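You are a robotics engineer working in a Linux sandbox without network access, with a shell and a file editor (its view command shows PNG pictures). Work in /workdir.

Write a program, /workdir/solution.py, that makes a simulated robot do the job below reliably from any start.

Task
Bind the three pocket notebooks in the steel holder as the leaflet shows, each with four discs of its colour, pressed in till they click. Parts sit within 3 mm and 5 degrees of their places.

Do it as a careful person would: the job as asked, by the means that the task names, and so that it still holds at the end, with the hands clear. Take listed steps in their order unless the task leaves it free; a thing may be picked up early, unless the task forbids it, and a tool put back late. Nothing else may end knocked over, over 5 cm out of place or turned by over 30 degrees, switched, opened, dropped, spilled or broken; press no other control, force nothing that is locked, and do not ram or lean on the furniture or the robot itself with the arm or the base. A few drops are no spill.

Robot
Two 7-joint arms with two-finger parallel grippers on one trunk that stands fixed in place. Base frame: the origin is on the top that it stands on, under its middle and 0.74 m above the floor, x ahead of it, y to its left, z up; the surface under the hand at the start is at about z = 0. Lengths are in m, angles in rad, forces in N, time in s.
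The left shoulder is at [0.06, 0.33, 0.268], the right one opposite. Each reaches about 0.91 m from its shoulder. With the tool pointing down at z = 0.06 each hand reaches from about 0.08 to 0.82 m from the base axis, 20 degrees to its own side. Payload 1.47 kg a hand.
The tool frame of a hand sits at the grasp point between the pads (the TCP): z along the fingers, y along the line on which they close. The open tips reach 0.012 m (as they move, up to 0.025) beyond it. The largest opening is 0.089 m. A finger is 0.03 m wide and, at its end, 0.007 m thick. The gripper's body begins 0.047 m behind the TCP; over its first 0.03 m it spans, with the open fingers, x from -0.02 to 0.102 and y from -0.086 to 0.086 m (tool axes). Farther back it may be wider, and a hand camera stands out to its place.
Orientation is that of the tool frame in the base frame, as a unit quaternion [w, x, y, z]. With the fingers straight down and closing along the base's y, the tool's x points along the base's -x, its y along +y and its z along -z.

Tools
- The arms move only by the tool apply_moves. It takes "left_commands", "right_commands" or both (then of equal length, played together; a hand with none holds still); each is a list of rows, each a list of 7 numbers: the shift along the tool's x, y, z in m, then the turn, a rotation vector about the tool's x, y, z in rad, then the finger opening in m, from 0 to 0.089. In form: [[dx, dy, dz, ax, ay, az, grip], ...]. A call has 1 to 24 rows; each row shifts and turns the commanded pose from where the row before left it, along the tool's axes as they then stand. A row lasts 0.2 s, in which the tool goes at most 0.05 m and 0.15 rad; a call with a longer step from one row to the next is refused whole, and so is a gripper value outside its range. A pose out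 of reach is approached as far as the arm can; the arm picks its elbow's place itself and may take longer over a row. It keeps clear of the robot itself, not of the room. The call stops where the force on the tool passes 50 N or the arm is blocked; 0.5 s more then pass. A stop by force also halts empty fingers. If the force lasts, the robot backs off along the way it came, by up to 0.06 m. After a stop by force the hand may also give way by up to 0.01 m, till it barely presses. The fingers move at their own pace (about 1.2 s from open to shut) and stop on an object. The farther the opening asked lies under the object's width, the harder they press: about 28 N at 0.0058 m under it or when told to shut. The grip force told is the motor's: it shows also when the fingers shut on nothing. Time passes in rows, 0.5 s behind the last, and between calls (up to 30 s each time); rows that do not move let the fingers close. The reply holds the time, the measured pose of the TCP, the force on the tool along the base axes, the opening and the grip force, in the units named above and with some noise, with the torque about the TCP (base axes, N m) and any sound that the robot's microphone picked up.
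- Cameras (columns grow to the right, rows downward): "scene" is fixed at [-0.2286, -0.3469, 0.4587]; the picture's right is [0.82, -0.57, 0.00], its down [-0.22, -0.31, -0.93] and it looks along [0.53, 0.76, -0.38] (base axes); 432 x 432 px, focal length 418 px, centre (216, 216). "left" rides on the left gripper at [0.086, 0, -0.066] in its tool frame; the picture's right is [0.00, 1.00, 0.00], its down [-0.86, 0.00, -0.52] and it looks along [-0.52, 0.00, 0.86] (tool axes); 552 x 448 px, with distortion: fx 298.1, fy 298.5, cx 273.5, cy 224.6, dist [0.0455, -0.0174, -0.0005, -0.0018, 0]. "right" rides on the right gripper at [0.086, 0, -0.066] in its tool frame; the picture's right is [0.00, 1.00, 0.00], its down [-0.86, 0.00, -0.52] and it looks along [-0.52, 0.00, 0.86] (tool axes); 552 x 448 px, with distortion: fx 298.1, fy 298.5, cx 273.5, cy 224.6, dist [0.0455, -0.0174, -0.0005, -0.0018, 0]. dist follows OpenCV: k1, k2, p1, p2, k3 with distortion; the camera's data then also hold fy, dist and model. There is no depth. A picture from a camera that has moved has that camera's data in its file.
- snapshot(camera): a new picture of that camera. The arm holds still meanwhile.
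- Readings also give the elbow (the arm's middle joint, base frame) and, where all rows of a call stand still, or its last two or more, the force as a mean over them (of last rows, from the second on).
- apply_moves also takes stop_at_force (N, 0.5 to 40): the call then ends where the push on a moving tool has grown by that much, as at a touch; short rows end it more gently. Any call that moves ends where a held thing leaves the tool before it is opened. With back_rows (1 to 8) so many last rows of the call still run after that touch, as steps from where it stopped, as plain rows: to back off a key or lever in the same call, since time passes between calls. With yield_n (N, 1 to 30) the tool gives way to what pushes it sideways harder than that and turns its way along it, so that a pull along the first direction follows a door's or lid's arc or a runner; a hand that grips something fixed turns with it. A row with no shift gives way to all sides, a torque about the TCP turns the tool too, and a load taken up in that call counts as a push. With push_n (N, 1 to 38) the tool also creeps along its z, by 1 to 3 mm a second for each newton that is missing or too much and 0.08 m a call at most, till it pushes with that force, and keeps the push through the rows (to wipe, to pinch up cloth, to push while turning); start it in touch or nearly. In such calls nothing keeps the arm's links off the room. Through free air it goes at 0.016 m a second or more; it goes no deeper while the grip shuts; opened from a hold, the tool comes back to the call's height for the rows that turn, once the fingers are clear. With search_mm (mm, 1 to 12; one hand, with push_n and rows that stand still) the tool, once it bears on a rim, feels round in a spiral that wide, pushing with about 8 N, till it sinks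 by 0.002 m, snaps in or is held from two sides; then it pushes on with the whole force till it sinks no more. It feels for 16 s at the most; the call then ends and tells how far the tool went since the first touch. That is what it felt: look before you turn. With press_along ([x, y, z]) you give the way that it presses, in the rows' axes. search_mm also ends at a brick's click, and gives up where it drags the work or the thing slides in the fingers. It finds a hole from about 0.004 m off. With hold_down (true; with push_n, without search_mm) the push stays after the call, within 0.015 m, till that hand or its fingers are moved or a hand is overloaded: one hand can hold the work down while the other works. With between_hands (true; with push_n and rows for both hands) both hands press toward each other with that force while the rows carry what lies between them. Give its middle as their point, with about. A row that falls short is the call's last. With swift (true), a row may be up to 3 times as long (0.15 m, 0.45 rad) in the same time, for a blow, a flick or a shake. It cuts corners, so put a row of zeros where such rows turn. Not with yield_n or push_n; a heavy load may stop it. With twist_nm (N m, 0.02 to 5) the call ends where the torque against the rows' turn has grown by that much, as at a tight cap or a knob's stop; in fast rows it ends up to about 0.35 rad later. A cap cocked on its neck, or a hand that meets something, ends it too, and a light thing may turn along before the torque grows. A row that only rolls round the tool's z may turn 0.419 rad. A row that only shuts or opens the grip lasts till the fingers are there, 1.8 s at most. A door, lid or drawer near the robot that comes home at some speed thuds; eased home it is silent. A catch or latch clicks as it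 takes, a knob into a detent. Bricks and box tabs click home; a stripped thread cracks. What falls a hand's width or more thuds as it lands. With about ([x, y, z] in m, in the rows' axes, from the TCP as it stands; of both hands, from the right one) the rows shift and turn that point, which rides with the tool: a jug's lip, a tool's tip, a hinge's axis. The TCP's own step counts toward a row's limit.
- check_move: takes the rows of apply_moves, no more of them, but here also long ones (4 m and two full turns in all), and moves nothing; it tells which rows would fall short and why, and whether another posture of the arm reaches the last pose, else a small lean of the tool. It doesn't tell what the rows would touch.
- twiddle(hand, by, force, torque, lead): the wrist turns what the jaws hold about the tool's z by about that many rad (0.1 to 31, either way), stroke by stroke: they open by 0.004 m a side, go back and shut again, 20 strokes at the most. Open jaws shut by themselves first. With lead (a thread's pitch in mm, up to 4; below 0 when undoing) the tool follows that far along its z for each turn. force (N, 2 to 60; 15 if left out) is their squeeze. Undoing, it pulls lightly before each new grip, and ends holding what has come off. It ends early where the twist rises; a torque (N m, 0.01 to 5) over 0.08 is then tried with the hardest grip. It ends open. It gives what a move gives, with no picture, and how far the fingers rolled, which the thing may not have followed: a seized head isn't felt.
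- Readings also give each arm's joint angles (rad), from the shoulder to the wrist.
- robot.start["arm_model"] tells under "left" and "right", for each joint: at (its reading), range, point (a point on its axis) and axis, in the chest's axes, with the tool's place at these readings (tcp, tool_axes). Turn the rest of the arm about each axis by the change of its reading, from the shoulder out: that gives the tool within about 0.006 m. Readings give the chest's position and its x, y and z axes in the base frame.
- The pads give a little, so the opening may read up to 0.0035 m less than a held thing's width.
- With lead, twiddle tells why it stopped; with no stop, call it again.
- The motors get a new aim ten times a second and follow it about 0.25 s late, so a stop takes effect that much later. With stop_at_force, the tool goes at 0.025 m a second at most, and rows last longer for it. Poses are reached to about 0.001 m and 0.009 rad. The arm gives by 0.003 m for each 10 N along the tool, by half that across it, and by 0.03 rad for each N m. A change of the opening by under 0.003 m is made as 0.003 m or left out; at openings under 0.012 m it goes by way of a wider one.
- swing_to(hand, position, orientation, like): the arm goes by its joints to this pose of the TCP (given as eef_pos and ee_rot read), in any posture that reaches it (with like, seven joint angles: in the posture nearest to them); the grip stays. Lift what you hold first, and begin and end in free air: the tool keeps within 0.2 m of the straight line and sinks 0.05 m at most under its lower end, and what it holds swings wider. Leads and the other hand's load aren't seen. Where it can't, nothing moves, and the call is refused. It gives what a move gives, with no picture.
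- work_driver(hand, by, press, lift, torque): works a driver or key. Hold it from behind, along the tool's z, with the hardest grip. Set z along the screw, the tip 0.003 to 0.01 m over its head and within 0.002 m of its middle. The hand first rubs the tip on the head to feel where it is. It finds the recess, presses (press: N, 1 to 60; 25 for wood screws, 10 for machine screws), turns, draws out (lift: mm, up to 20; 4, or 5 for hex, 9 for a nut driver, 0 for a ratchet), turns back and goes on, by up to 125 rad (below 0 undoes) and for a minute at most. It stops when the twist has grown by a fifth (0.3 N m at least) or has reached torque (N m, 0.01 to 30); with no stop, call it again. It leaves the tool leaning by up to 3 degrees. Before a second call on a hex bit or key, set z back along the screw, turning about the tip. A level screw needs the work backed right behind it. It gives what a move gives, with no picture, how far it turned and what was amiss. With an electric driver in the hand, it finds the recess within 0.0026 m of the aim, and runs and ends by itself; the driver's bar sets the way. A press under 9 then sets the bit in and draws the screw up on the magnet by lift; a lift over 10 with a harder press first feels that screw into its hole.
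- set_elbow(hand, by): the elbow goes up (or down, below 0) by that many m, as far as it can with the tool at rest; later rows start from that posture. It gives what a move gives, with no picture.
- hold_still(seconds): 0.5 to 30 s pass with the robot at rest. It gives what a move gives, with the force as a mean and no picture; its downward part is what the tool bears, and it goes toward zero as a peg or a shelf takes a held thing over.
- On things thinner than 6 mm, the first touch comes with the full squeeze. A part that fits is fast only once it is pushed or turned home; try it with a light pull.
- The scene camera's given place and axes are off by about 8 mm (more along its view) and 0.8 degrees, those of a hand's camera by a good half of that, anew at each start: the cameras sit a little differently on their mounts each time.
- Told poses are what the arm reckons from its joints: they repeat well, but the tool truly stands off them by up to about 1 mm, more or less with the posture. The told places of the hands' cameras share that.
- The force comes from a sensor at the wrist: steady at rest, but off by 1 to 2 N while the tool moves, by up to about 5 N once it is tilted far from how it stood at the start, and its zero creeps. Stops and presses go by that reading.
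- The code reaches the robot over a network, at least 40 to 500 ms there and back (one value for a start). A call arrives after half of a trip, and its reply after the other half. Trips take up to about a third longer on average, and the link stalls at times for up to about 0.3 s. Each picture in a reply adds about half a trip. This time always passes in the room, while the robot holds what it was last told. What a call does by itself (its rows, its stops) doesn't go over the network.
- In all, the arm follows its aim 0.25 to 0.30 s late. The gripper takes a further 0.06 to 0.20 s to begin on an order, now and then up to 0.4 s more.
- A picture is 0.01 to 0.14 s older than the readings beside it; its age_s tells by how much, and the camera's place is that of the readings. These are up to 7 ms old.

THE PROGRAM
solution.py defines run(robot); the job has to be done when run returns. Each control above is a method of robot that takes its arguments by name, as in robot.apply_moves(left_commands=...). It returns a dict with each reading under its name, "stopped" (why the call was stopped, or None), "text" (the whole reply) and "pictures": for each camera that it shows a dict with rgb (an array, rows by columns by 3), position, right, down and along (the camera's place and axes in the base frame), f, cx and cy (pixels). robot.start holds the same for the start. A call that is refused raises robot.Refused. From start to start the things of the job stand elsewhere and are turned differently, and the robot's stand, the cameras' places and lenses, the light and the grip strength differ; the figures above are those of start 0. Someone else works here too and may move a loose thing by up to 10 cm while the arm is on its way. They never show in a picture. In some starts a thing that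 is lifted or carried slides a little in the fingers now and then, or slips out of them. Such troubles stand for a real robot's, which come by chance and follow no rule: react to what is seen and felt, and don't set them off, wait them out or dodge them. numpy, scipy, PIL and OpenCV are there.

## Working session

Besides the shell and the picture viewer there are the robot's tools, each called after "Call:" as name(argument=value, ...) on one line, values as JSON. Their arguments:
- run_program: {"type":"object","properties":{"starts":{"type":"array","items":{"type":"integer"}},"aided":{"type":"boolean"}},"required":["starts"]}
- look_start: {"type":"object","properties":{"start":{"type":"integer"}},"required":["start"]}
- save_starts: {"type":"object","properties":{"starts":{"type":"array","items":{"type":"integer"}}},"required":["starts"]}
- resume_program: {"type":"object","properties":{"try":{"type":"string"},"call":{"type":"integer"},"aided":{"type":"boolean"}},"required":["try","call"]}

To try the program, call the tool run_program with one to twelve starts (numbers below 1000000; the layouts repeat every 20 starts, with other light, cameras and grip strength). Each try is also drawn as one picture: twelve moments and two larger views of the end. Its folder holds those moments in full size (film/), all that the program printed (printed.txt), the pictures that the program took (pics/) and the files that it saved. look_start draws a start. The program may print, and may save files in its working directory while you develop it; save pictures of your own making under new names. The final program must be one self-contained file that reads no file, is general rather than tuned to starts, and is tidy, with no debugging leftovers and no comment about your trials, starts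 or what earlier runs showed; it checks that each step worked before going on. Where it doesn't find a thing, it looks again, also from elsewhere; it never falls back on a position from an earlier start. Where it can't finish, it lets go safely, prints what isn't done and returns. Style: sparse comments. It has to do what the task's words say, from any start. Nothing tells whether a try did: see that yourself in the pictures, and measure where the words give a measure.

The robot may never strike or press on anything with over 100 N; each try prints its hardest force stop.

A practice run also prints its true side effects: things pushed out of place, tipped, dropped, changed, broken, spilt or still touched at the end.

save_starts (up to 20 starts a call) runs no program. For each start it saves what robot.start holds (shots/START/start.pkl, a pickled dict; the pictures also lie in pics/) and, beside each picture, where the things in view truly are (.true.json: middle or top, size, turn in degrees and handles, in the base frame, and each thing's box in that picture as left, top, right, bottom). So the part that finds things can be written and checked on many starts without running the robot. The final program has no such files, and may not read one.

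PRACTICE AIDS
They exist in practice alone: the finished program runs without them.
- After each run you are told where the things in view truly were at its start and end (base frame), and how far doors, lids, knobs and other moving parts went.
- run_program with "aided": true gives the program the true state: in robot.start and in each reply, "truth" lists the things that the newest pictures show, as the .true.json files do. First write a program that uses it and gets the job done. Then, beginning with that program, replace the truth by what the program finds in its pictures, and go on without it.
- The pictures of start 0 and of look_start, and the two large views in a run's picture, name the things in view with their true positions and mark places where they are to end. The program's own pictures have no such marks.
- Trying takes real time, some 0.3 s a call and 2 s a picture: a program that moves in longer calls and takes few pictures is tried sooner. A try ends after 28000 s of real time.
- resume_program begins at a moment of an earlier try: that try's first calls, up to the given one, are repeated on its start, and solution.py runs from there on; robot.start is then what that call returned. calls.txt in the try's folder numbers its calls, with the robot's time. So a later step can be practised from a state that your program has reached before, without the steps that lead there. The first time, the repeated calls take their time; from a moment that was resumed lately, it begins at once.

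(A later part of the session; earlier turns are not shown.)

Call:
run_program(starts=[4,9,19,12,1,2], aided=true)

```text
start 4: the program ran to its end; ended at 201 s after 124 calls; force stops 0; side effects: disc red2 is still touched; picture: runs/013_start4/film.png
truly, at the start (base frame, m): pocket notebook middle [0.306, 0.195, 0.049], turned -83.0 degrees; pocket notebook middle [0.371, 0.203, 0.049], turned -83.0 degrees; pocket notebook middle [0.242, 0.188, 0.049], turned -83.0 degrees; binding disc middle [0.151, -0.181, 0.026], turned -74.0 degrees; binding disc middle [0.182, -0.291, 0.026], turned -74.0 degrees; binding disc middle [0.231, -0.237, 0.026], turned -74.0 degrees; binding disc middle [0.28, -0.184, 0.026], turned -74.0 degrees; binding disc middle [0.171, -0.254, 0.026], turned -74.0 degrees; binding disc middle [0.21, -0.164, 0.026], turned -74.0 degrees; binding disc middle [0.241, -0.274, 0.026], turned -74.0 degrees; binding disc middle [0.27, -0.147, 0.026], turned -74.0 degrees; binding disc middle [0.161, -0.218, 0.026], turned -74.0 degrees; binding disc middle [0.221, -0.201, 0.026], turned -74.0 degrees; binding disc middle [0.291, -0.221, 0.026], turned -74.0 degrees; binding disc middle [0.301, -0.257, 0.026], turned -74.0 degrees; leaflet middle [0.543, -0.15, 0.133], turned -79.0 degrees
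truly, at the end (base frame, m): pocket notebook middle [0.222, -0.024, 0.045], turned -90.0 degrees; pocket notebook middle [0.287, -0.024, 0.045], turned -90.0 degrees; pocket notebook middle [0.352, -0.024, 0.045], turned -90.0 degrees; binding disc middle [0.151, -0.181, 0.026], turned -74.0 degrees; binding disc middle [0.182, -0.291, 0.026], turned -74.0 degrees; binding disc middle [0.229, -0.239, 0.026], turned -74.0 degrees; binding disc middle [0.222, -0.062, 0.088], turned -90.0 degrees; binding disc middle [0.171, -0.255, 0.026], turned -74.0 degrees; binding disc middle [0.21, -0.165, 0.026], turned -74.0 degrees; binding disc middle [0.241, -0.274, 0.026], turned -74.0 degrees; binding disc middle [0.27, -0.148, 0.026], turned -74.0 degrees; binding disc middle [0.161, -0.218, 0.026], turned -74.0 degrees; binding disc middle [0.221, -0.201, 0.026], turned -74.0 degrees; binding disc middle [0.291, -0.221, 0.026], turned -74.0 degrees; binding disc middle [0.301, -0.257, 0.026], turned -74.0 degrees; disc rack middle [0.225, -0.22, 0.01], turned -74.0 degrees
TROUBLE the right hand lost its part 3 1

start 9: the program ran to its end; ended at 537 s after 360 calls; force stops 0; side effects: none; picture: runs/013_start9/film.png
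truly, at the start (base frame, m): pocket notebook middle [0.165, 0.58, 0.049], turned -86.0 degrees; pocket notebook middle [0.229, 0.584, 0.049], turned -86.0 degrees; pocket notebook middle [0.1, 0.576, 0.049], turned -86.0 degrees; binding disc middle [0.116, 0.197, 0.026], turned -71.0 degrees; binding disc middle [0.246, 0.202, 0.026], turned -71.0 degrees; binding disc middle [0.175, 0.217, 0.026], turned -71.0 degrees; binding disc middle [0.233, 0.238, 0.026], turned -71.0 degrees; binding disc middle [0.129, 0.161, 0.026], turned -71.0 degrees; binding disc middle [0.187, 0.181, 0.026], turned -71.0 degrees; binding disc middle [0.258, 0.166, 0.026], turned -71.0 degrees; binding disc middle [0.271, 0.13, 0.026], turned -71.0 degrees; thumb nut middle [0.357, -0.01, 0.017], turned 90.0 degrees; thumb nut middle [0.357, -0.07, 0.017], turned 90.0 degrees; urethane buffer middle [0.297, -0.01, 0.02], turned -90.0 degrees; leaflet middle [0.55, 0.282, 0.133], turned -95.0 degrees; short punch pin middle [0.352, -0.149, 0.03], turned -90.0 degrees
truly, at the end (base frame, m): pocket notebook middle [0.222, 0.376, 0.045], turned -90.0 degrees; pocket notebook middle [0.286, 0.376, 0.045], turned -90.0 degrees; pocket notebook middle [0.352, 0.376, 0.045], turned -90.0 degrees; binding disc middle [0.222, 0.338, 0.088], turned 90.0 degrees; binding disc middle [0.222, 0.388, 0.088], turned -90.0 degrees; binding disc middle [0.222, 0.363, 0.088], turned -90.0 degrees; binding disc middle [0.286, 0.389, 0.088], turned -89.0 degrees; binding disc middle [0.286, 0.414, 0.088], turned -89.0 degrees; binding disc middle [0.286, 0.338, 0.088], turned -90.0 degrees; binding disc middle [0.286, 0.363, 0.088], turned -90.0 degrees; binding disc middle [0.352, 0.414, 0.088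], turned 90.0 degrees; binding disc middle [0.352, 0.389, 0.088], turned 90.0 degrees; binding disc middle [0.352, 0.363, 0.088], turned 90.0 degrees; binding disc middle [0.352, 0.338, 0.088], turned -90.0 degrees; short punch pin middle [0.352, -0.257, 0.03], turned -90.0 degrees; notebook rack middle [0.164, 0.58, 0.013], turned -86.0 degrees
slid red [-0.5  0.4 -2. ] 0.015
slid blue [-0.3  2.4 -1.7] 0.037
book high blue 0.026123904660832253
disc slid blue 3 -0.0022
done

start 19: the program ran to its end; ended at 190 s after 113 calls; force stops 0; side effects: none; picture: runs/013_start19/film.png
truly, at the start (base frame, m): pocket notebook middle [0.19, 0.482, 0.049], turned -64.0 degrees; pocket notebook middle [0.248, 0.511, 0.049], turned -64.0 degrees; pocket notebook middle [0.131, 0.453, 0.049], turned -64.0 degrees; binding disc middle [0.19, 0.178, 0.026], turned -104.0 degrees; binding disc middle [0.162, 0.068, 0.026], turned -104.0 degrees; binding disc middle [0.232, 0.089, 0.026], turned -104.0 degrees; binding disc middle [0.301, 0.111, 0.026], turned -104.0 degrees; binding disc middle [0.172, 0.105, 0.026], turned -104.0 degrees; binding disc middle [0.251, 0.163, 0.026], turned -104.0 degrees; binding disc middle [0.222, 0.053, 0.026], turned -104.0 degrees; binding disc middle [0.311, 0.148, 0.026], turned -104.0 degrees; binding disc middle [0.181, 0.142, 0.026], turned -104.0 degrees; binding disc middle [0.241, 0.126, 0.026], turned -104.0 degrees; binding disc middle [0.292, 0.074, 0.026], turned -104.0 degrees; binding disc middle [0.282, 0.037, 0.026], turned -104.0 degrees; thumb nut middle [0.357, -0.06, 0.017], turned 90.0 degrees
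truly, at the end (base frame, m): pocket notebook middle [0.222, 0.325, 0.045], turned -90.0 degrees; pocket notebook middle [0.287, 0.324, 0.045], turned -90.0 degrees; pocket notebook middle [0.352, 0.325, 0.045], turned -90.0 degrees; binding disc middle [0.19, 0.178, 0.026], turned -104.0 degrees; binding disc middle [0.162, 0.068, 0.026], turned -104.0 degrees; binding disc middle [0.232, 0.089, 0.026], turned -104.0 degrees; binding disc middle [0.299, 0.111, 0.026], turned -104.0 degrees; binding disc middle [0.172, 0.105, 0.026], turned -104.0 degrees; binding disc middle [0.251, 0.163, 0.026], turned -104.0 degrees; binding disc middle [0.222, 0.053, 0.026], turned -104.0 degrees; binding disc middle [0.311, 0.148, 0.026], turned -104.0 degrees; binding disc middle [0.181, 0.142, 0.026], turned -104.0 degrees; binding disc middle [0.241, 0.126, 0.026], turned -104.0 degrees; binding disc middle [0.292, 0.074, 0.026], turned -104.0 degrees; binding disc middle [0.282, 0.037, 0.026], turned -104.0 degrees; disc rack middle [0.235, 0.108, 0.01], turned -104.0 degrees
slid yellow [ 0.   0.9 -4.9] 0.014
TROUBLE the left hand lost its part 3 0

start 12: the program ran to its end; ended at 655 s after 402 calls; force stops 0; side effects: none; picture: runs/013_start12/film.png
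truly, at the start (base frame, m): pocket notebook middle [0.216, 0.457, 0.049], turned -81.0 degrees; pocket notebook middle [0.281, 0.467, 0.049], turned -81.0 degrees; binding disc middle [0.115, 0.12, 0.026], turned -85.0 degrees; binding disc middle [0.125, 0.006, 0.026], turned -85.0 degrees; binding disc middle [0.242, 0.093, 0.026], turned -85.0 degrees; binding disc middle [0.187, 0.012, 0.026], turned -85.0 degrees; binding disc middle [0.239, 0.13, 0.026], turned -85.0 degrees; binding disc middle [0.246, 0.055, 0.026], turned -85.0 degrees; binding disc middle [0.249, 0.017, 0.026], turned -85.0 degrees; leaflet middle [0.566, 0.351, 0.133], turned -94.0 degrees; thumb nut middle [0.357, -0.11, 0.017], turned 90.0 degrees; urethane buffer middle [0.297, -0.11, 0.02], turned -90.0 degrees; thumb nut middle [0.357, -0.17, 0.017], turned 90.0 degrees; peg board middle [0.297, -0.14, 0.011], turned -90.0 degrees; urethane buffer middle [0.297, -0.17, 0.02], turned -90.0 degrees; notebook rack middle [0.216, 0.457, 0.013], turned -81.0 degrees
truly, at the end (base frame, m): pocket notebook middle [0.222, 0.276, 0.045], turned -90.0 degrees; pocket notebook middle [0.287, 0.276, 0.045], turned -90.0 degrees; pocket notebook middle [0.352, 0.274, 0.045], turned -90.0 degrees; binding disc middle [0.222, 0.314, 0.088], turned -90.0 degrees; binding disc middle [0.222, 0.288, 0.088], turned -89.0 degrees; binding disc middle [0.222, 0.263, 0.088], turned 90.0 degrees; binding disc middle [0.222, 0.238, 0.088], turned -90.0 degrees; binding disc middle [0.287, 0.288, 0.088], turned -89.0 degrees; binding disc middle [0.287, 0.314, 0.088], turned -90.0 degrees; binding disc middle [0.287, 0.263, 0.088], turned -90.0 degrees; binding disc middle [0.287, 0.238, 0.088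], turned -90.0 degrees; binding disc middle [0.352, 0.312, 0.088], turned -90.0 degrees; binding disc middle [0.352, 0.287, 0.088], turned -90.0 degrees; binding disc middle [0.352, 0.262, 0.088], turned -91.0 degrees; binding disc middle [0.352, 0.236, 0.088], turned -90.0 degrees; short punch pin middle [0.352, -0.357, 0.03], turned -90.0 degrees
disc slid red 1 -0.002
no click red 1 -0.0009759570923620481
no click red 1 -0.001075957092362051
no click red 1 -0.001075957092362051
no click red 1 -0.0017759570923620432
disc slid blue 0 -0.0029
disc slid blue 1 -0.003
disc slid blue 2 -0.003
disc slid blue 3 -0.002
done

start 1: the program ran to its end; ended at 559 s after 378 calls; force stops 0; side effects: none; picture: runs/013_start1/film.png
truly, at the start (base frame, m): pocket notebook middle [0.335, 0.575, 0.049], turned -62.0 degrees; pocket notebook middle [0.393, 0.606, 0.049], turned -62.0 degrees; pocket notebook middle [0.278, 0.545, 0.049], turned -62.0 degrees; binding disc middle [0.316, 0.223, 0.026], turned -106.0 degrees; binding disc middle [0.286, 0.113, 0.026], turned -106.0 degrees; binding disc middle [0.356, 0.133, 0.026], turned -106.0 degrees; binding disc middle [0.425, 0.153, 0.026], turned -106.0 degrees; binding disc middle [0.296, 0.15, 0.026], turned -106.0 degrees; binding disc middle [0.376, 0.206, 0.026], turned -106.0 degrees; binding disc middle [0.345, 0.096, 0.026], turned -106.0 degrees; binding disc middle [0.436, 0.189, 0.026], turned -106.0 degrees; binding disc middle [0.306, 0.186, 0.026], turned -106.0 degrees; binding disc middle [0.366, 0.17, 0.026], turned -106.0 degrees; binding disc middle [0.415, 0.116, 0.026], turned -106.0 degrees; binding disc middle [0.405, 0.08, 0.026], turned -106.0 degrees; thumb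 nut middle [0.407, -0.01, 0.017], turned 90.0 degrees
truly, at the end (base frame, m): pocket notebook middle [0.272, 0.374, 0.045], turned -90.0 degrees; pocket notebook middle [0.337, 0.374, 0.045], turned -90.0 degrees; pocket notebook middle [0.402, 0.374, 0.045], turned -90.0 degrees; binding disc middle [0.272, 0.362, 0.088], turned -90.0 degrees; binding disc middle [0.272, 0.387, 0.088], turned -90.0 degrees; binding disc middle [0.272, 0.336, 0.088], turned -90.0 degrees; binding disc middle [0.272, 0.412, 0.088], turned -90.0 degrees; binding disc middle [0.337, 0.387, 0.088], turned -90.0 degrees; binding disc middle [0.337, 0.336, 0.088], turned -90.0 degrees; binding disc middle [0.337, 0.362, 0.088], turned -90.0 degrees; binding disc middle [0.337, 0.412, 0.088], turned -90.0 degrees; binding disc middle [0.402, 0.362, 0.088], turned -90.0 degrees; binding disc middle [0.402, 0.336, 0.088], turned -90.0 degrees; binding disc middle [0.402, 0.412, 0.088], turned 90.0 degrees; binding disc middle [0.402, 0.387, 0.088], turned -90.0 degrees; short punch pin middle [0.402, -0.257, 0.03], turned -90.0 degrees
disc slid blue 0 -0.0021
disc slid blue 1 -0.0025
done

start 2: the program ran to its end; ended at 509 s after 352 calls; force stops 0; side effects: none; picture: runs/013_start2/film.png
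truly, at the start (base frame, m): pocket notebook middle [0.271, 0.533, 0.049], turned -72.0 degrees; pocket notebook middle [0.333, 0.553, 0.049], turned -72.0 degrees; pocket notebook middle [0.209, 0.513, 0.049], turned -72.0 degrees; binding disc middle [0.207, 0.168, 0.026], turned -83.0 degrees; binding disc middle [0.222, 0.055, 0.026], turned -83.0 degrees; binding disc middle [0.279, 0.1, 0.026], turned -83.0 degrees; binding disc middle [0.335, 0.146, 0.026], turned -83.0 degrees; binding disc middle [0.217, 0.092, 0.026], turned -83.0 degrees; binding disc middle [0.269, 0.176, 0.026], turned -83.0 degrees; binding disc middle [0.283, 0.063, 0.026], turned -83.0 degrees; binding disc middle [0.33, 0.183, 0.026], turned -83.0 degrees; binding disc middle [0.212, 0.13, 0.026], turned -83.0 degrees; binding disc middle [0.274, 0.138, 0.026], turned -83.0 degrees; binding disc middle [0.34, 0.108, 0.026], turned -83.0 degrees; binding disc middle [0.345, 0.07, 0.026], turned -83.0 degrees; leaflet middle [0.606, 0.257, 0.133], turned -106.0 degrees
truly, at the end (base frame, m): pocket notebook middle [0.272, 0.324, 0.045], turned -90.0 degrees; pocket notebook middle [0.337, 0.324, 0.045], turned -90.0 degrees; pocket notebook middle [0.402, 0.324, 0.045], turned -90.0 degrees; binding disc middle [0.272, 0.362, 0.088], turned -90.0 degrees; binding disc middle [0.272, 0.337, 0.088], turned -90.0 degrees; binding disc middle [0.272, 0.312, 0.088], turned -90.0 degrees; binding disc middle [0.272, 0.286, 0.088], turned -90.0 degrees; binding disc middle [0.337, 0.362, 0.088], turned -90.0 degrees; binding disc middle [0.337, 0.337, 0.088], turned -90.0 degrees; binding disc middle [0.337, 0.312, 0.088], turned -90.0 degrees; binding disc middle [0.337, 0.286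, 0.088], turned -90.0 degrees; binding disc middle [0.402, 0.362, 0.088], turned -90.0 degrees; binding disc middle [0.402, 0.337, 0.088], turned -90.0 degrees; binding disc middle [0.402, 0.286, 0.088], turned -90.0 degrees; binding disc middle [0.402, 0.312, 0.088], turned -90.0 degrees; short punch pin middle [0.402, -0.307, 0.03], turned -90.0 degrees
disc slid blue 3 -0.002
done
```

```bash
cd /workdir/dev; ls; wc -l p*.py rec.py; cat p0_head.py p2_arm.py
```

```text
F.pkl
G6.pkl
G6lin.pkl
base.py
cam.py
fing.py
finglin.py
geo.py
geolin.py
lay.py
layouts.pkl
mk.sh
mont.py
off.py
p0_head.py
p1_kin.py
p2_arm.py
p3_vis.py
p4_job.py
rec.py
t1.py
t2.py
t3.py
t4.py
t5.py
t_kin.py
t_vis.py
x_probe.py
x_survey.py
zoom.py
  101 p0_head.py
   83 p1_kin.py
  199 p2_arm.py
  335 p3_vis.py
  366 p4_job.py
   39 rec.py
 1123 total
"""Stands three notebooks in the steel holder and presses four discs of its colour into each."""
import itertools
from collections import namedtuple

import cv2
import numpy as np
from scipy import ndimage
from scipy.optimize import least_squares
from scipy.spatial.transform import Rotation

HANDS = ('left', 'right')
COLOURS = ('red', 'yellow', 'blue')
X, Y, Z = np.eye(3)


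class Trouble(Exception):
    """A step did not work."""


class NoWay(Trouble):
    """The arm cannot get there."""


class Lost(Trouble):
    """The part is no longer in the fingers."""


# ---------------------------------------------------------------- frames

def frame(position=(0, 0, 0), rotation=np.eye(3)):
    T = np.eye(4)
    T[:3, :3], T[:3, 3] = rotation, position
    return T


def turn(axis, angle):
    angle = np.asarray(angle, float)
    i, j = (axis + 1) % 3, (axis + 2) % 3
    R = np.zeros(angle.shape + (3, 3))
    R[..., axis, axis] = 1
    R[..., i, i] = R[..., j, j] = np.cos(angle)
    R[..., j, i] = np.sin(angle)
    R[..., i, j] = -R[..., j, i]
    return R


def shift(x=0.0, y=0.0, z=0.0):
    return frame((x, y, z))


def spin(axis, angle):
    return frame(rotation=turn(axis, angle))


def nudge(six):
    return frame(six[:3], cv2.Rodrigues(np.array(six[3:6], float))[0])


def inverse(T):
    return frame(-T[:3, :3].T @ T[:3, 3], T[:3, :3].T)


def carry(T, points):
    return np.asarray(points, float) @ T[:3, :3].T + T[:3, 3]


def rotvec(R):
    return Rotation.from_matrix(R[:3, :3]).as_rotvec()


def length(v):
    return np.linalg.norm(v, axis=-1)


def unit(v):
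    return v / np.maximum(length(v), 1e-12)[..., None]


def heading(T):
    return np.arctan2(T[1, 0], T[0, 0])


def between(A, B, t):
    return frame(A[:3, 3] + t * (B[:3, 3] - A[:3, 3]),
                 A[:3, :3] @ cv2.Rodrigues(t * rotvec(inverse(A) @ B))[0])


def box(x, y, z):
    return np.array(list(itertools.product(x, y, z)), float)


def facing(pose, reference):
    """The pose, or its half turn, whichever is turned more like the reference."""
    return pose if pose[:3, 0] @ reference[:3, 0] >= 0 else pose @ spin(2, np.pi)


def downward(yaw, lean=0.0):
    """Tool axes with the fingers down and the camera facing along yaw; lean steepens its view."""
    return turn(2, yaw) @ turn(1, np.pi + lean)


# ---------------------------------------------------------------- motion

CRUISE = 0.118
NO_LOAD = np.zeros((0, 4))
STILL = [np.zeros(6)]


class Arm:
    def __init__(self, job, name):
        self.job, self.name = job, name
        start = job.robot.start
        self.kin = Kinematics(start['arm_model'][name], start['chest position'])
        self.aim = self.pose
        self.grip = min(self.read('opening'), OPEN)
        self.load = NO_LOAD
        self.mounts, self.shunned = [], []
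        self.camera_error = np.zeros(6)
        self.calibrated = False
        self.rest = None
        self.stays = True

    def read(self, key):
        return self.job.state[f'{self.name}_{key}']

    @property
    def pose(self):
        return frame(self.read('eef_pos'), Rotation.from_quat(np.roll(self.read('ee_rot'), -1)).as_matrix())

    @property
    def joints(self):
        return np.array(self.read('joint angles'))

    @property
    def other(self):
        return next(arm for arm in self.job.arms if arm is not self)

    @property
    def expected(self):
        """The posture that the other arm has to reckon with."""
        return self.joints if self.stays else self.rest

    @property
    def mount(self):
        mean = np.mean(self.mounts, axis=0)
        u, _, v = np.linalg.svd(mean[:3, :3])
        return frame(mean[:3, 3], u @ v)

    def look(self):
        picture = self.job.call('snapshot', camera=self.name)['pictures'][self.name]
        axes = np.array([picture['right'], picture['down'], picture['along']], float).T
        self.mounts.append(inverse(self.pose) @ frame(picture['position'], axes))
        return View(picture, self)

    def clearance(self, q):
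        """Least gap, for each posture, to the robot itself, the leaflets and the things on the table."""
        balls = self.kin.balls(q)

        def gap(part, others):
            apart = length(balls[:, part, None] - others[..., :3]) - others[..., 3]
            return apart.min(2) - RADII[part]

        columns = np.array([[*arm.kin.shoulder[:2], z, 0.055] for arm in self.job.arms for z in np.arange(.03, .3, .03)])
        fixed = np.r_[POLE, np.c_[self.other.kin.balls(self.other.expected)[0], RADII + 0.012]]
        upper = np.concatenate([balls[:, None, :3], np.full((len(balls), 1, 3, 1), 0.055)], axis=3)
        x, y, z = np.moveaxis(balls, 2, 0)
        leaflet = np.maximum(0.89 * (self.job.leaflet_foot(y) + 0.5 * z - x), z - 0.27) - RADII
        return np.c_[gap(TOOL, columns), gap(slice(8, None), upper), gap(slice(1, None), fixed), leaflet,
                     (z - RADII)[:, 1:8] - 0.11, x - RADII + 0.36, self.job.leaflet_foot(y) + 0.28 - x - RADII,
                     self.job.room[1] - y - RADII, y - RADII - self.job.room[0],
                     0.12 * (3.7 - np.atleast_2d(q) @ [0, 0, 0, 1, 0, -1, 0])].min(1)

    def strain(self, q):
        margin = np.minimum(q - self.kin.low, self.kin.high - q)
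        margin[:, 3] = 2 * np.minimum(margin[:, 3], (q[:, 3] - 0.5) / 2)
        swivel = self.kin.links(q)[1][1][:, 2, 1]
        gap = self.clearance(q)
        cost = 20 * ((0.35 - margin).clip(0) ** 2).sum(1) + 1.5 * swivel ** 2 + 2 * (1 - gap / 0.03).clip(0) ** 2
        cost += 0.1 * q[:, 2] ** 2 + (abs(q[:, [0, 1, 4]]) - 1.4).clip(0).sum(1)
        cost += sum(6 * (1 - abs(q - refused).max(1) / 0.6).clip(0) for refused in self.shunned)
        return np.where(gap > 0, cost, np.inf)

    def plan(self, poses, near=None):
        """Cost and postures for going straight through nearby poses."""
        total, paths = None, None
        for T in poses:
            q = self.kin.postures(T)
            cost = self.strain(q) / len(poses) if len(q) else np.zeros(0)
            q, cost = q[np.isfinite(cost)], cost[np.isfinite(cost)]
            if not len(q):
                return np.inf, None
            if total is None:
                total, paths = cost + (0 if near is None else 0.06 * length(q - near)), q[:, None]
                continue
            step = abs(paths[:, None, -1] - q).max(2)
            table = total[:, None] + np.where(step < 0.9, step ** 2, np.inf)
            total = table.min(0) + cost
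            paths = np.concatenate([paths[table.argmin(0)], q[:, None]], axis=1)
        return total.min(), paths[total.argmin()]

    def commands(self, rows):
        return {f'{self.name}_commands': [[*map(float, row), float(self.grip)] for row in rows]}

    def rows_to(self, T, step):
        change = inverse(self.aim) @ T
        twist = rotvec(change)
        n = int(max(length(change[:3, 3]) / step, length(twist) / 0.1)) + 1
        return [np.r_[change[:3, 3] @ cv2.Rodrigues(twist * i / n)[0], twist] / n for i in range(n)]

    def note(self, reply, T):
        """Keeps track of the commanded pose and of the load; tells whether the move ran to its end."""
        short = length(self.pose[:3, 3] - T[:3, 3]) > 0.004 + 0.001 * length(self.read('force'))
        self.aim = self.pose if reply['stopped'] or short else T
        if len(self.load) and self.read('opening') < 0.0025:
            self.load = NO_LOAD
            raise Lost(f'the {self.name} hand lost its part')
        return not (reply['stopped'] or short)

    def line(self, T, step=0.025, settle=0, **guards):
        rows = self.rows_to(T, step) + STILL * settle
        for i in range(0, len(rows), 24):
            reply = self.job.call('apply_moves', **self.commands(rows[i:i + 24]), **guards)
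            if reply['stopped']:
                break
        return self.note(reply, T)

    def go(self, T, step=0.025, settle=0, **guards):
        if not self.line(T, step, settle, **guards):
            raise Trouble(f'the {self.name} hand was held up: {self.job.state["stopped"]}')

    def reaches(self, T):
        return 'short' not in self.job.call('check_move', **self.commands(self.rows_to(T, 0.02)))['text']

        self.grip, self.load = opening, NO_LOAD
        self.line(self.aim, settle=1)
        return self.read('opening')

    def lowest(self, q):
        position, axes = self.kin.links(q)[-1]
        balls = np.r_[hand_balls(self.read('opening')), self.load]
        return position[:, 2] + (axes[:, 2] @ balls[:, :3].T - balls[:, 3]).min(1)

    def passable(self, a, b, floor):
        q = np.linspace(a, b, int(abs(b - a).max() / 0.06) + 3)
        gaps = self.clearance(q)
        return gaps.min() >= min(0.01, gaps[0] - 0.002, gaps[-1] - 0.002) and self.lowest(q).min() > floor

    def route(self, goal, direct):
        start, random = self.joints, self.job.random
        floor = min(CRUISE - 0.01, self.lowest(np.array([start, goal])).min() - 0.003)
        if direct and self.passable(start, goal, floor):
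            return [goal]
        for spread in np.repeat([0.08, 0.15, 0.25, 0.4, 0.5], 60):
            stages = np.linspace(start, goal, random.integers(3, 6))
            stages[1:-1] += random.normal(0, spread, 7)
            stages[1:-1] = stages[1:-1].clip(self.kin.low + 0.1, self.kin.high - 0.1)
            if all(self.passable(a, b, floor) for a, b in zip(stages, stages[1:])):
                return stages[1:]
        raise NoWay(f'the {self.name} arm finds no clear way')

    def swing(self, q, splits=3):
        path = self.kin.links(np.linspace(self.joints, q, 11))[-1][0]
        astray = length(path - np.linspace(path[0], path[-1], 11)).max() > 0.15
        if splits and (astray or path[:, 2].min() < min(path[0, 2], path[-1, 2]) - 0.035):
            return self.swing((self.joints + q) / 2, splits - 1) and self.swing(q, splits - 1)
        T = self.kin.tool(q)
        reply = self.job.call('swing_to', hand=self.name, position=T[:3, 3].tolist(), like=q.tolist(),
                              orientation=np.roll(Rotation.from_matrix(T[:3, :3]).as_quat(), 1).tolist())
        if not self.note(reply, T) and reply['stopped']:
            raise Trouble(reply['stopped'])
        return abs(self.joints - q).max() < 0.3

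    def rise(self):
        missing = CRUISE - self.lowest(self.joints)[0]
        if missing > 0.004:
            self.line(shift(z=missing) @ self.aim)

    def park(self):
        if length(self.pose[:3, 3] - self.kin.tool(self.rest)[:3, 3]) > 0.01:
            stays, self.other.stays = self.other.stays, True
            try:
                self.travel(self.rest)
            finally:
                self.other.stays = stays

    def travel(self, goal):
        if not self.other.stays:
            self.other.park()
        self.rise()
        for attempt in range(3):
            try:
                all(self.swing(q) for q in self.route(goal, direct=not attempt))
            except self.job.robot.Refused:
                continue
            if abs(self.aim - self.kin.tool(goal)).max() < 0.01:
                return
        raise NoWay(f'the {self.name} arm is refused its way')
```

```bash
cd /workdir/dev; cat p4_job.py; cat rec.py mk.sh
```

```text
# ---------------------------------------------------------------- the job

BOOK_GAP, DISC_GAP = 0.028, 0.018
BOOK_RISE, DISC_SEATED, DISC_DEPTH = 0.11, 0.0055, 0.0255
BOOK_CORNERS = box(*np.outer(BOOK_HALF, (-1, 1)), (0, -BOOK_HEIGHT))
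BOOK_GRASPS = [frame((0, side * along, -0.014 + 0.005 * abs(lean)), downward(side * np.pi / 2, lean)) @ shift(z=-0.006)
               for side in (1, -1) for lean, along in
               ((0, 0), (.25, .005), (-.25, 0), (.5, .015), (.5, .03), (.75, .03), (.9, .036), (1.05, .038))]

BOOK_TRIES = 0.001 * np.array([(0, 0), (0, 4), (0, -4), (3, 0), (-3, 0), (0, 8), (0, -8)])
DISC_TRIES = 0.001 * np.array([(0, 0), (0, 1.5), (0, -1.5), (3, 0), (-3, 0), (6, 0), (-6, 0), (0, 3), (0, -3)])

Way = namedtuple('Way', 'cost arm posture pose')


def cheapest(ways):
    return sorted(filter(None, ways), key=lambda way: way[0])


def solid(pose, half_x, half_y, top):
    return inverse(frame((*pose[:2, 3], 0), turn(2, heading(pose)))), np.array([half_x, half_y, top])


class Job:
    def __init__(self, robot):
        self.robot, self.state = robot, robot.start
        self.random = np.random.default_rng(0)
        self.arms = [Arm(self, name) for name in HANDS]
        hands = [arm.pose[1, 3] for arm in self.arms]
        self.room = [min(-0.5, min(hands) - 0.2), max(0.5, max(hands) + 0.2)]
        self.middle = np.mean(hands)
        self.holder = self.tray = None
        self.racked, self.seats, self.standing, self.fitted = {}, {}, {}, set()
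        self.clicks = 0

    def call(self, tool, **arguments):
        reply = getattr(self.robot, tool)(**arguments)
        if 'clock' in reply:
            self.state = reply
        self.clicks += any(sound in str(reply.get('heard')) for sound in ('snap', 'click'))
        return reply

    # -------- room to move

    def leaflet_foot(self, y):
        foot = np.full(np.shape(y), 0.41 if self.holder is None else self.holder[0, 3] + 0.11)
        for pose, size in [(self.tray, 0.105)] + [(book, 0.04) for book in self.racked.values()]:
            if pose is not None:
                foot = np.maximum(foot, pose[0, 3] + size - (abs(y - pose[1, 3]) - 0.1).clip(0))
        return foot

    def solids(self):
        things = [solid(self.holder, 9, 9, 0), solid(self.holder, *PLATE_HALF, PLATE_TOP),
                  solid(self.tray, *TRAY_HALF, 0.019)]
        things += [solid(self.pocket(colour), 0.011, 0.058, RIM_TOP) for colour in COLOURS]
        things += [solid(book, *BOOK_HALF, book[2, 3]) for book in (*self.racked.values(), *self.standing.values())]
        discs = [self.seat(i) for i in self.seats] + [self.slot(*place) for place in self.fitted]
        return things + [solid(disc, 0.012, DISC_HALF, disc[2, 3] + DISC_RADIUS) for disc in discs]

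    def gap(self, T, opening):
        balls = hand_balls(opening)
        return min((length((abs(carry(into @ T, balls[:, :3])) - half).clip(0)) - balls[:, 3]).min()
                   for into, half in self.solids())

    def way(self, arm, T, opening, rise):
        """How an arm comes down to a pose from above, if it can."""
        if self.gap(T, opening) < 0.002:
            return None
        cost, postures = arm.plan([shift(z=rise) @ T, T], arm.joints)
        if not np.isfinite(cost):
            return None
        return Way(cost + 1.5 * np.arccos(min(-T[2, 2], 1)), arm, postures[0], T)

    def approach(self, ways):
        for way in cheapest(ways)[:6]:
            try:
                way.arm.travel(way.posture)
                if way.arm.reaches(way.pose):
                    return way
            except NoWay:
                pass
            dbg('shunned', way.arm.name, way.pose[:3, 3], way.posture, way.arm.clearance(way.posture))
            way.arm.shunned.append(way.posture)
        raise NoWay('no arm gets there')

    def push_down(self, arm, goal, force, step, steer=0.0):
        """Goes down through the goal till it clicks or pushes with that force; gives the height over the goal."""
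        zero, clicks = arm.read('force')[2], self.clicks
        arm.line(shift(z=-0.002) @ goal, step, stop_at_force=3)
        for _ in range(20):
            if self.clicks > clicks or arm.read('force')[2] - zero > force or arm.pose[2, 3] < goal[2, 3] - 0.007:
                break
            arm.line(shift(*steer * (goal - arm.pose)[:2, 3], -0.0022) @ arm.aim, 0.0012)
        return arm.pose[2, 3] - goal[2, 3]

    # -------- looking

    def look_at(self, point, distance, arms=None, slant=0.1, dislike=lambda yaw: 0):
        """A picture with the point in the part of the view that the fingers leave free."""
        options = []
        for arm, yaw, extra in itertools.product(arms or self.arms, np.arange(16) * np.pi / 8, (0, 0.2, -0.2)):
            axes = downward(yaw, 0.3 - slant - extra)
            eye = point + distance * turn(2, yaw) @ turn(1, -slant - extra) @ Z
            cost, q = arm.plan([frame(eye - axes @ arm.mount[:3, 3], axes)], arm.joints)
            if np.isfinite(cost) and arm.clearance(q)[0] > 0.012:
                options.append((cost + 2 * abs(extra) + dislike(yaw), arm, q[0]))
        for _, arm, q in cheapest(options)[:8]:
            try:
                arm.travel(q)
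            except NoWay as e:
                dbg('look_at', e)
                continue
            arm.set_grip(OPEN)
            return arm.look()
        raise NoWay('no camera gets there')

    def survey(self):
        for arm in self.arms:
            dbg('fingers', calibrate(arm, [arm.look()])[1], arm.camera_error)
        views = []

        def scan(places, find):
            for i in range(len(views) + len(places)):
                if i == len(views):
                    x, y = places.pop(0)
                    views.append(self.look_at(np.array([x, np.clip(y, self.room[0] + .1, self.room[1] - .1), 0]), 0.4))
                found = find(views[i])
                if found is not None:
                    return found
            raise Trouble('not found')

        def above(limit, find):
            def f(view):
                pose, score = find(view)
                dbg(find.__name__, pose[:2, 3], score)
                return pose if score > limit else None
            return f

        self.holder = scan([(0.29, self.middle + y) for y in (0.08, -0.15, 0.3, -0.35)], above(0.6, find_holder))
        x, y = self.holder[:2, 3]
        self.room = [min(self.room[0], y - 0.52), max(self.room[1], y + 0.52)]
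        self.choose_rests()
        self.tray = scan([(x - 0.04, y - 0.22), (x - 0.12, y - 0.2), (x, y - 0.35), (x, y + 0.25)], above(0.8, find_tray))
        view = self.look_at(self.tray[:3, 3], 0.27)
        self.tray = above(0, find_tray)(view)
        self.seats = {i: colour for i, colour in seat_colours(view, self.tray).items() if colour}
        dbg(''.join(self.seats.get(i, '-')[0] for i in range(12)))

        def three(view):
            books = find_books(view, RACKED_TOP)
            dbg('books', [(b[:2, 3], s) for b, s in books])
            return [book for book, _ in books] if len(books) == 3 else None

        books = scan([(x - 0.04, y + 0.22), (x - 0.12, y + 0.2), (x, y + 0.35), (x, y - 0.25)], three)
        view = self.look_at(np.mean(books, axis=0)[:3, 3] - 0.02 * Z, 0.26, slant=0.55,
                            dislike=lambda yaw: 4 * np.sin(yaw - heading(books[0])) ** 2)
        votes = np.array([cover_colours(view, book) for book in books])
        order = max(itertools.permutations(range(3)), key=lambda p: votes[list(p), range(3)].sum())
        dbg('votes', votes[list(order)].ravel())
        self.racked = {colour: facing(books[i], self.holder) for colour, i in zip(COLOURS, order)}

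    def choose_rests(self):
        for arm in self.arms:
            out = np.sign(arm.kin.shoulder[1])
            options = [arm.plan([frame(arm.kin.shoulder + turn(2, out * a) @ [0.3, 0, 0.06], downward(out * a + np.pi))])
                       for a in np.arange(0, 1.5, 0.1)]
            arm.rest = min(enumerate(options), key=lambda o: o[1][0] - 0.05 * o[0])[1][1][0]
        for arm in self.arms:
            arm.stays = False

    def prepare(self, arm):
        if arm.calibrated:
            return
        middle = self.holder[:3, 3] + 0.02 * Z
        views = [self.look_at(middle, 0.25, [arm])]
        first = heading(views[0].tool) + np.pi
        views.append(self.look_at(middle, 0.25, [arm], dislike=lambda yaw: 2 * max(np.cos(yaw - first) + 0.2, 0)))
        for view in views:
            self.hide(view, self.standing.values())
        self.holder, share = calibrate(arm, views, self.holder)
        dbg('calibrated', arm.name, share, arm.camera_error, self.holder[:3, 3], heading(self.holder))
        self.standing = {colour: self.pocket(colour) for colour in self.standing}
        arm.calibrated = True

    def hide(self, view, books):
        for book in books:
            view.cover(view.free, view.project(carry(book, BOOK_CORNERS)), 4)

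    def pocket(self, colour):
        return self.holder @ shift(POCKETS[colour], 0, HELD_TOP)

    def slot(self, colour, number):
        return self.pocket(colour) @ shift(0, SLOTS[number], DISC_SEATED)

    def seat(self, number):
        return self.tray @ frame(TRAY_SEATS[number])

    # -------- notebooks

    def book_ways(self, colour):
        pairs = []
        for arm, grasp in itertools.product(self.arms, BOOK_GRASPS):
            pick, place = (self.way(arm, at @ grasp, BOOK_GAP, BOOK_RISE) for at in (self.racked[colour], self.pocket(colour)))
            if pick and place:
                pairs.append((pick.cost + place.cost + 0.1 * length(pick.posture - place.posture), pick, place, grasp))
        if not pairs:
            raise NoWay(f'no arm reaches both the {colour} notebook and its pocket')
        return cheapest(pairs)[0][1:]

    def stand_book(self, colour):
        pick, place, grasp = self.book_ways(colour)
        arm, book = pick.arm, self.racked[colour]
        dbg('BOOK', colour, arm.name, pick.cost, place.cost, grasp[1, 3], np.arcsin(grasp[2, 0]))
        self.prepare(arm)
        arm.set_grip(BOOK_GAP)
        self.approach([pick])
        arm.go(shift(z=0.048) @ pick.pose, settle=2)
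        seen, share = refine([arm.look()], book, [(PAGES, 'white')], LEVEL, (12, 6, 3, 2))
        dbg('racked', (inverse(book) @ seen)[:3, 3], heading(seen) - heading(book), share)
        if share < 0.55:
            raise Trouble(f'the {colour} notebook is not where it was')
        arm.go(seen @ grasp, 0.005, stop_at_force=6)
        if not 0.008 < arm.set_grip(0) < 0.0135:
            raise Trouble(f'the fingers missed the {colour} notebook')
        held = inverse(arm.pose) @ seen
        arm.load = np.c_[carry(held, BOOK_CORNERS), np.zeros(8)]
        arm.go(shift(z=0.02) @ arm.aim, 0.006)
        self.approach([place])
        arm.go(shift(z=0.055) @ self.pocket(colour) @ inverse(held), settle=2)
        view = arm.look()
        seen, share = refine([view], view.tool @ held, [(PAGES, 'white')], [.001, .005, .005, .1, 0, 0], (16, 10, 5, 2))
        d = inverse(view.tool @ held) @ seen
        dbg('in hand', d[:3, 3], rotvec(d), share, carry(view.tool @ held, -0.037 * Z), true_near(carry(seen, -0.037 * Z), 0.04))
        if share > 0.5 and (length(d[:3, 3]) > 0.002 or length(rotvec(d)) > 0.04):
            held = inverse(view.tool) @ seen
            print('slid', colour, (d[:3, 3] * 1e3).round(1), rotvec(d)[0].round(3))
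        self.hide(view, [seen, *self.standing.values()])
        holder, share = refine([view], self.holder, HOLDER_EDGES, LEVEL / 5, (4, 2))
        dbg('holder', holder[:3, 3] - self.holder[:3, 3], heading(holder), share)
        goal = holder @ shift(POCKETS[colour], 0, HELD_TOP) @ inverse(held)
        for x, y in BOOK_TRIES:
            arm.go(shift(x, y, 0.04) @ goal, settle=1)
            height = self.push_down(arm, shift(x, y) @ goal, 4, 0.002)
            dbg('top at', height)
            if height < 0.008:
                break
            print('book high', colour, height)
            arm.line(shift(z=0.006) @ arm.pose)
        else:
            raise Trouble(f'the {colour} notebook does not enter its pocket')
        arm.line(shift(z=0.0005) @ arm.pose)
        arm.set_grip(BOOK_GAP)
        arm.go(shift(z=0.048) @ goal, settle=2)
        seen, share = refine([arm.look()], self.pocket(colour), [(PAGES, 'white')], [.002, .002, .005, .03, 0, .03], (10, 5, 2))
        d = inverse(self.pocket(colour)) @ seen
        dbg('standing', d[:3, 3], rotvec(d), share)
        self.standing[colour] = self.pocket(colour)
        del self.racked[colour]

    # -------- discs

    def disc_ways(self, arm, disc, held=None):
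        rise = CRUISE + DISC_RADIUS - disc[2, 3]
        grasps = [frame(rotation=downward(yaw, lean)) @ (shift(0.013 * lean, 0, -DISC_DEPTH) if held is None else frame(-held))
                  for yaw in (0, np.pi) for lean in np.arange(-4, 6) * 0.15]
        return cheapest(self.way(arm, disc @ grasp, DISC_GAP, rise) for grasp in grasps)

    def disc_choice(self, colour, number):
        options = []
        for arm in self.arms:
            places = self.disc_ways(arm, self.slot(colour, number), DISC_DEPTH * Z)
            for seat in [i for i, c in self.seats.items() if c == colour and places]:
                for pick in self.disc_ways(arm, self.seat(seat)):
                    ahead = min(way.cost + 0.1 * length(way.posture - pick.posture) for way in places)
                    options.append((pick.cost + ahead + 0.3 * (not arm.calibrated), seat, pick))
        if not options:
            raise NoWay(f'no arm reaches both a {colour} disc and its slot')
        return cheapest(options)[0][1:]

    def fit_disc(self, colour, number):
        seat, pick = self.disc_choice(colour, number)
        arm, disc = pick.arm, self.seat(seat)
        dbg('DISC', colour, number, arm.name, seat, pick.cost, np.arcsin(pick.pose[2, 0]))
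        self.prepare(arm)
        if arm.grip != DISC_GAP:
            arm.set_grip(DISC_GAP)
        self.approach([pick])
        arm.go(shift(z=0.042) @ pick.pose, settle=2)
        steps = np.linspace(-0.008, 0.008, 49)
        seen, score = find_disc(arm.look(), disc, colour, box(steps, steps, [0]))
        dbg('seat', (inverse(disc) @ seen)[:3, 3], score, seen[:3, 3], true_near(seen[:3, 3]))
        if score < 0.4:
            raise Trouble(f'the {colour} disc is not where it was')
        grasp = seen @ inverse(disc) @ pick.pose
        arm.go(shift(z=0.02) @ grasp)
        arm.go(grasp, 0.004, stop_at_force=6)
        if not 0.0035 < arm.set_grip(0) < 0.0075:
            raise Trouble(f'the fingers missed the {colour} disc')
        del self.seats[seat]
        held = carry(inverse(arm.pose), seen[:3, 3]) * [1, 0, 1]
        arm.load = np.array([[*held, DISC_RADIUS]])
        arm.go(shift(z=0.012) @ arm.aim, 0.004)
        place = self.approach(self.disc_ways(arm, self.slot(colour, number), held))
        axes = frame(rotation=(inverse(self.slot(colour, number)) @ place.pose)[:3, :3])
        arm.go(shift(z=0.028) @ place.pose, settle=2)
        view = arm.look()
        hanging = view.tool @ frame(held) @ inverse(axes)
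        seen, score = find_disc(view, hanging, colour, box([0], [0], np.linspace(-0.012, 0.004, 49)))
        dbg('in hand', (seen - hanging)[2, 3].round(4), score, hanging[:3, 3], true_near(hanging[:3, 3], 0.025))
        if (seen - hanging)[2, 3] < -0.002:
            print('disc slid', colour, number, (seen - hanging)[2, 3].round(4))
        book, share = refine([view], self.standing[colour], [(PAGES, 'white')], LEVEL / 4, (6, 3, 2))
        d = inverse(self.standing[colour]) @ book
        dbg('book', d[:3, 3], rotvec(d), share)
        goal = book @ shift(0, SLOTS[number], DISC_SEATED) @ axes @ frame(-held)

        clicks = self.clicks
        for x, y in DISC_TRIES:
            arm.go(shift(x, y, 0.02) @ goal)
            height = self.push_down(arm, shift(x, y) @ goal, 17, 0.0012, steer=1.0)
            dbg('pushed', height, arm.read('force'))
            if self.clicks > clicks:
                break
            print('no click', colour, number, height)
            arm.line(shift(x, y, 0.02) @ goal)
        else:
            raise Trouble('no click')
        arm.line(shift(z=0.0005) @ arm.pose)
        arm.set_grip(DISC_GAP)
        arm.go(shift(z=0.04) @ goal, settle=2)
        view = arm.look()
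        disc = book @ shift(0, SLOTS[number], DISC_SEATED)
        seen, score = find_disc(view, disc, colour, box(steps[::2] / 2, steps[::2] / 2, [0]))
        dbg('after', (inverse(disc) @ seen)[:3, 3], score, true_near(disc[:3, 3]))
        self.fitted.add((colour, number))


def persist(step, *arguments):
    for _ in range(4):
        try:
            return step(*arguments)
        except NoWay as e:
            print('again', e)
            if any(len(arm.load) for arm in step.__self__.arms):
                break
    raise Trouble('gave up')


def run(robot):
    job = Job(robot)
    try:
        job.survey()
        for colour in COLOURS:
            persist(job.stand_book, colour)
        for colour in COLOURS:
            for number in range(4):
                persist(job.fit_disc, colour, number)
        for arm in job.arms:
            arm.park()
        print('done')
    except Trouble as trouble:
        print('TROUBLE', trouble, len(job.standing), len(job.fitted))
        job.call('hold_still', seconds=3)
        for arm in job.arms:
            arm.look()


import pickle as _pk, time as _tm
import builtins as _bi
_trace = []
def print(*a):
    _trace.append(' '.join(map(str, a)))
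    if not _trace[-1].startswith(' '): _bi.print(*a)
def dbg(*a): print('   ', *a)
_truth = []
def true_near(p, r=0.015):
    return [(t['name'][:4], t['centre'], t.get('yaw'), t.get('tilt')) for t in _truth if 'centre' in t and np.linalg.norm(np.subtract(t['centre'], p)) < r]
class _Rec:
    def __init__(s, r):
        s._r = r; s.start = r.start; s.Refused = r.Refused; s.log = [('start', {}, r.start)]; s.last = r.start; s.n = 0
    def __getattr__(s, name):
        def call(**k):
            t = _tm.time(); s.n += 1
            try: r = getattr(s._r, name)(**k)
            except s.Refused as e:
                print('  #%d %s REFUSED %s %s' % (s.n, name, e, k)); s.log.append((name, k, str(e))); raise
            s.log.append((name, k, r)); _truth[:] = r.get('truth') or []
            h = k.get('hand') or ('left' if 'left_commands' in k else 'right')
            if 'clock' in r:
                extra = {a: b for a, b in r.items() if not a.startswith(('left', 'right', 'chest', 'clock', 'text', 'truth', 'pictures', 'arm_model', 'stopped in', 'head')) and b}
                if 'stopped' in extra: extra['stopped'] = extra['stopped'].split(';')[0].replace('the force on the tool changed by as much as was asked', 'touch')
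                print('  #%d %s %s t%.0f' % (s.n, name[:5], h[0], r['clock']), len(k.get(h + '_commands', [])), {a: b for a, b in k.items() if a not in (h + '_commands', 'hand', 'position', 'orientation', 'like')} or '',
                      r[h + '_eef_pos'], 'F', r[h + '_force'], 'op', r[h + '_opening'], r[h + '_finger_force'],
                      ('q %s dq %.2f' % (np.round(r[h + '_joint angles'], 2).tolist(), abs(np.array(r[h + '_joint angles']) - k['like']).max()) if 'like' in k else ''), extra or '')
            else: print('  #%d %s %s' % (s.n, name, k.get('camera', r['text'])))
            return r
        return call
_run = run
def run(robot):
    r = _Rec(robot)
    np.set_printoptions(precision=4, suppress=True, linewidth=200)
    try: _run(r)
    finally:
        open('trace.txt', 'w').write('\n'.join(_trace) + '\n')
        _pk.dump([(n, k, {**x, 'pictures': {c: {a: b for a, b in p.items() if a != 'rgb'} for c, p in x['pictures'].items()}} if isinstance(x, dict) else x) for n, k, x in r.log], open('log.pkl', 'wb'))
#!/bin/bash
cd /workdir/dev; cat p[0-9]_*.py "$@" rec.py > ../solution.py; python3 -c "import ast;ast.parse(open('../solution.py').read())"
```

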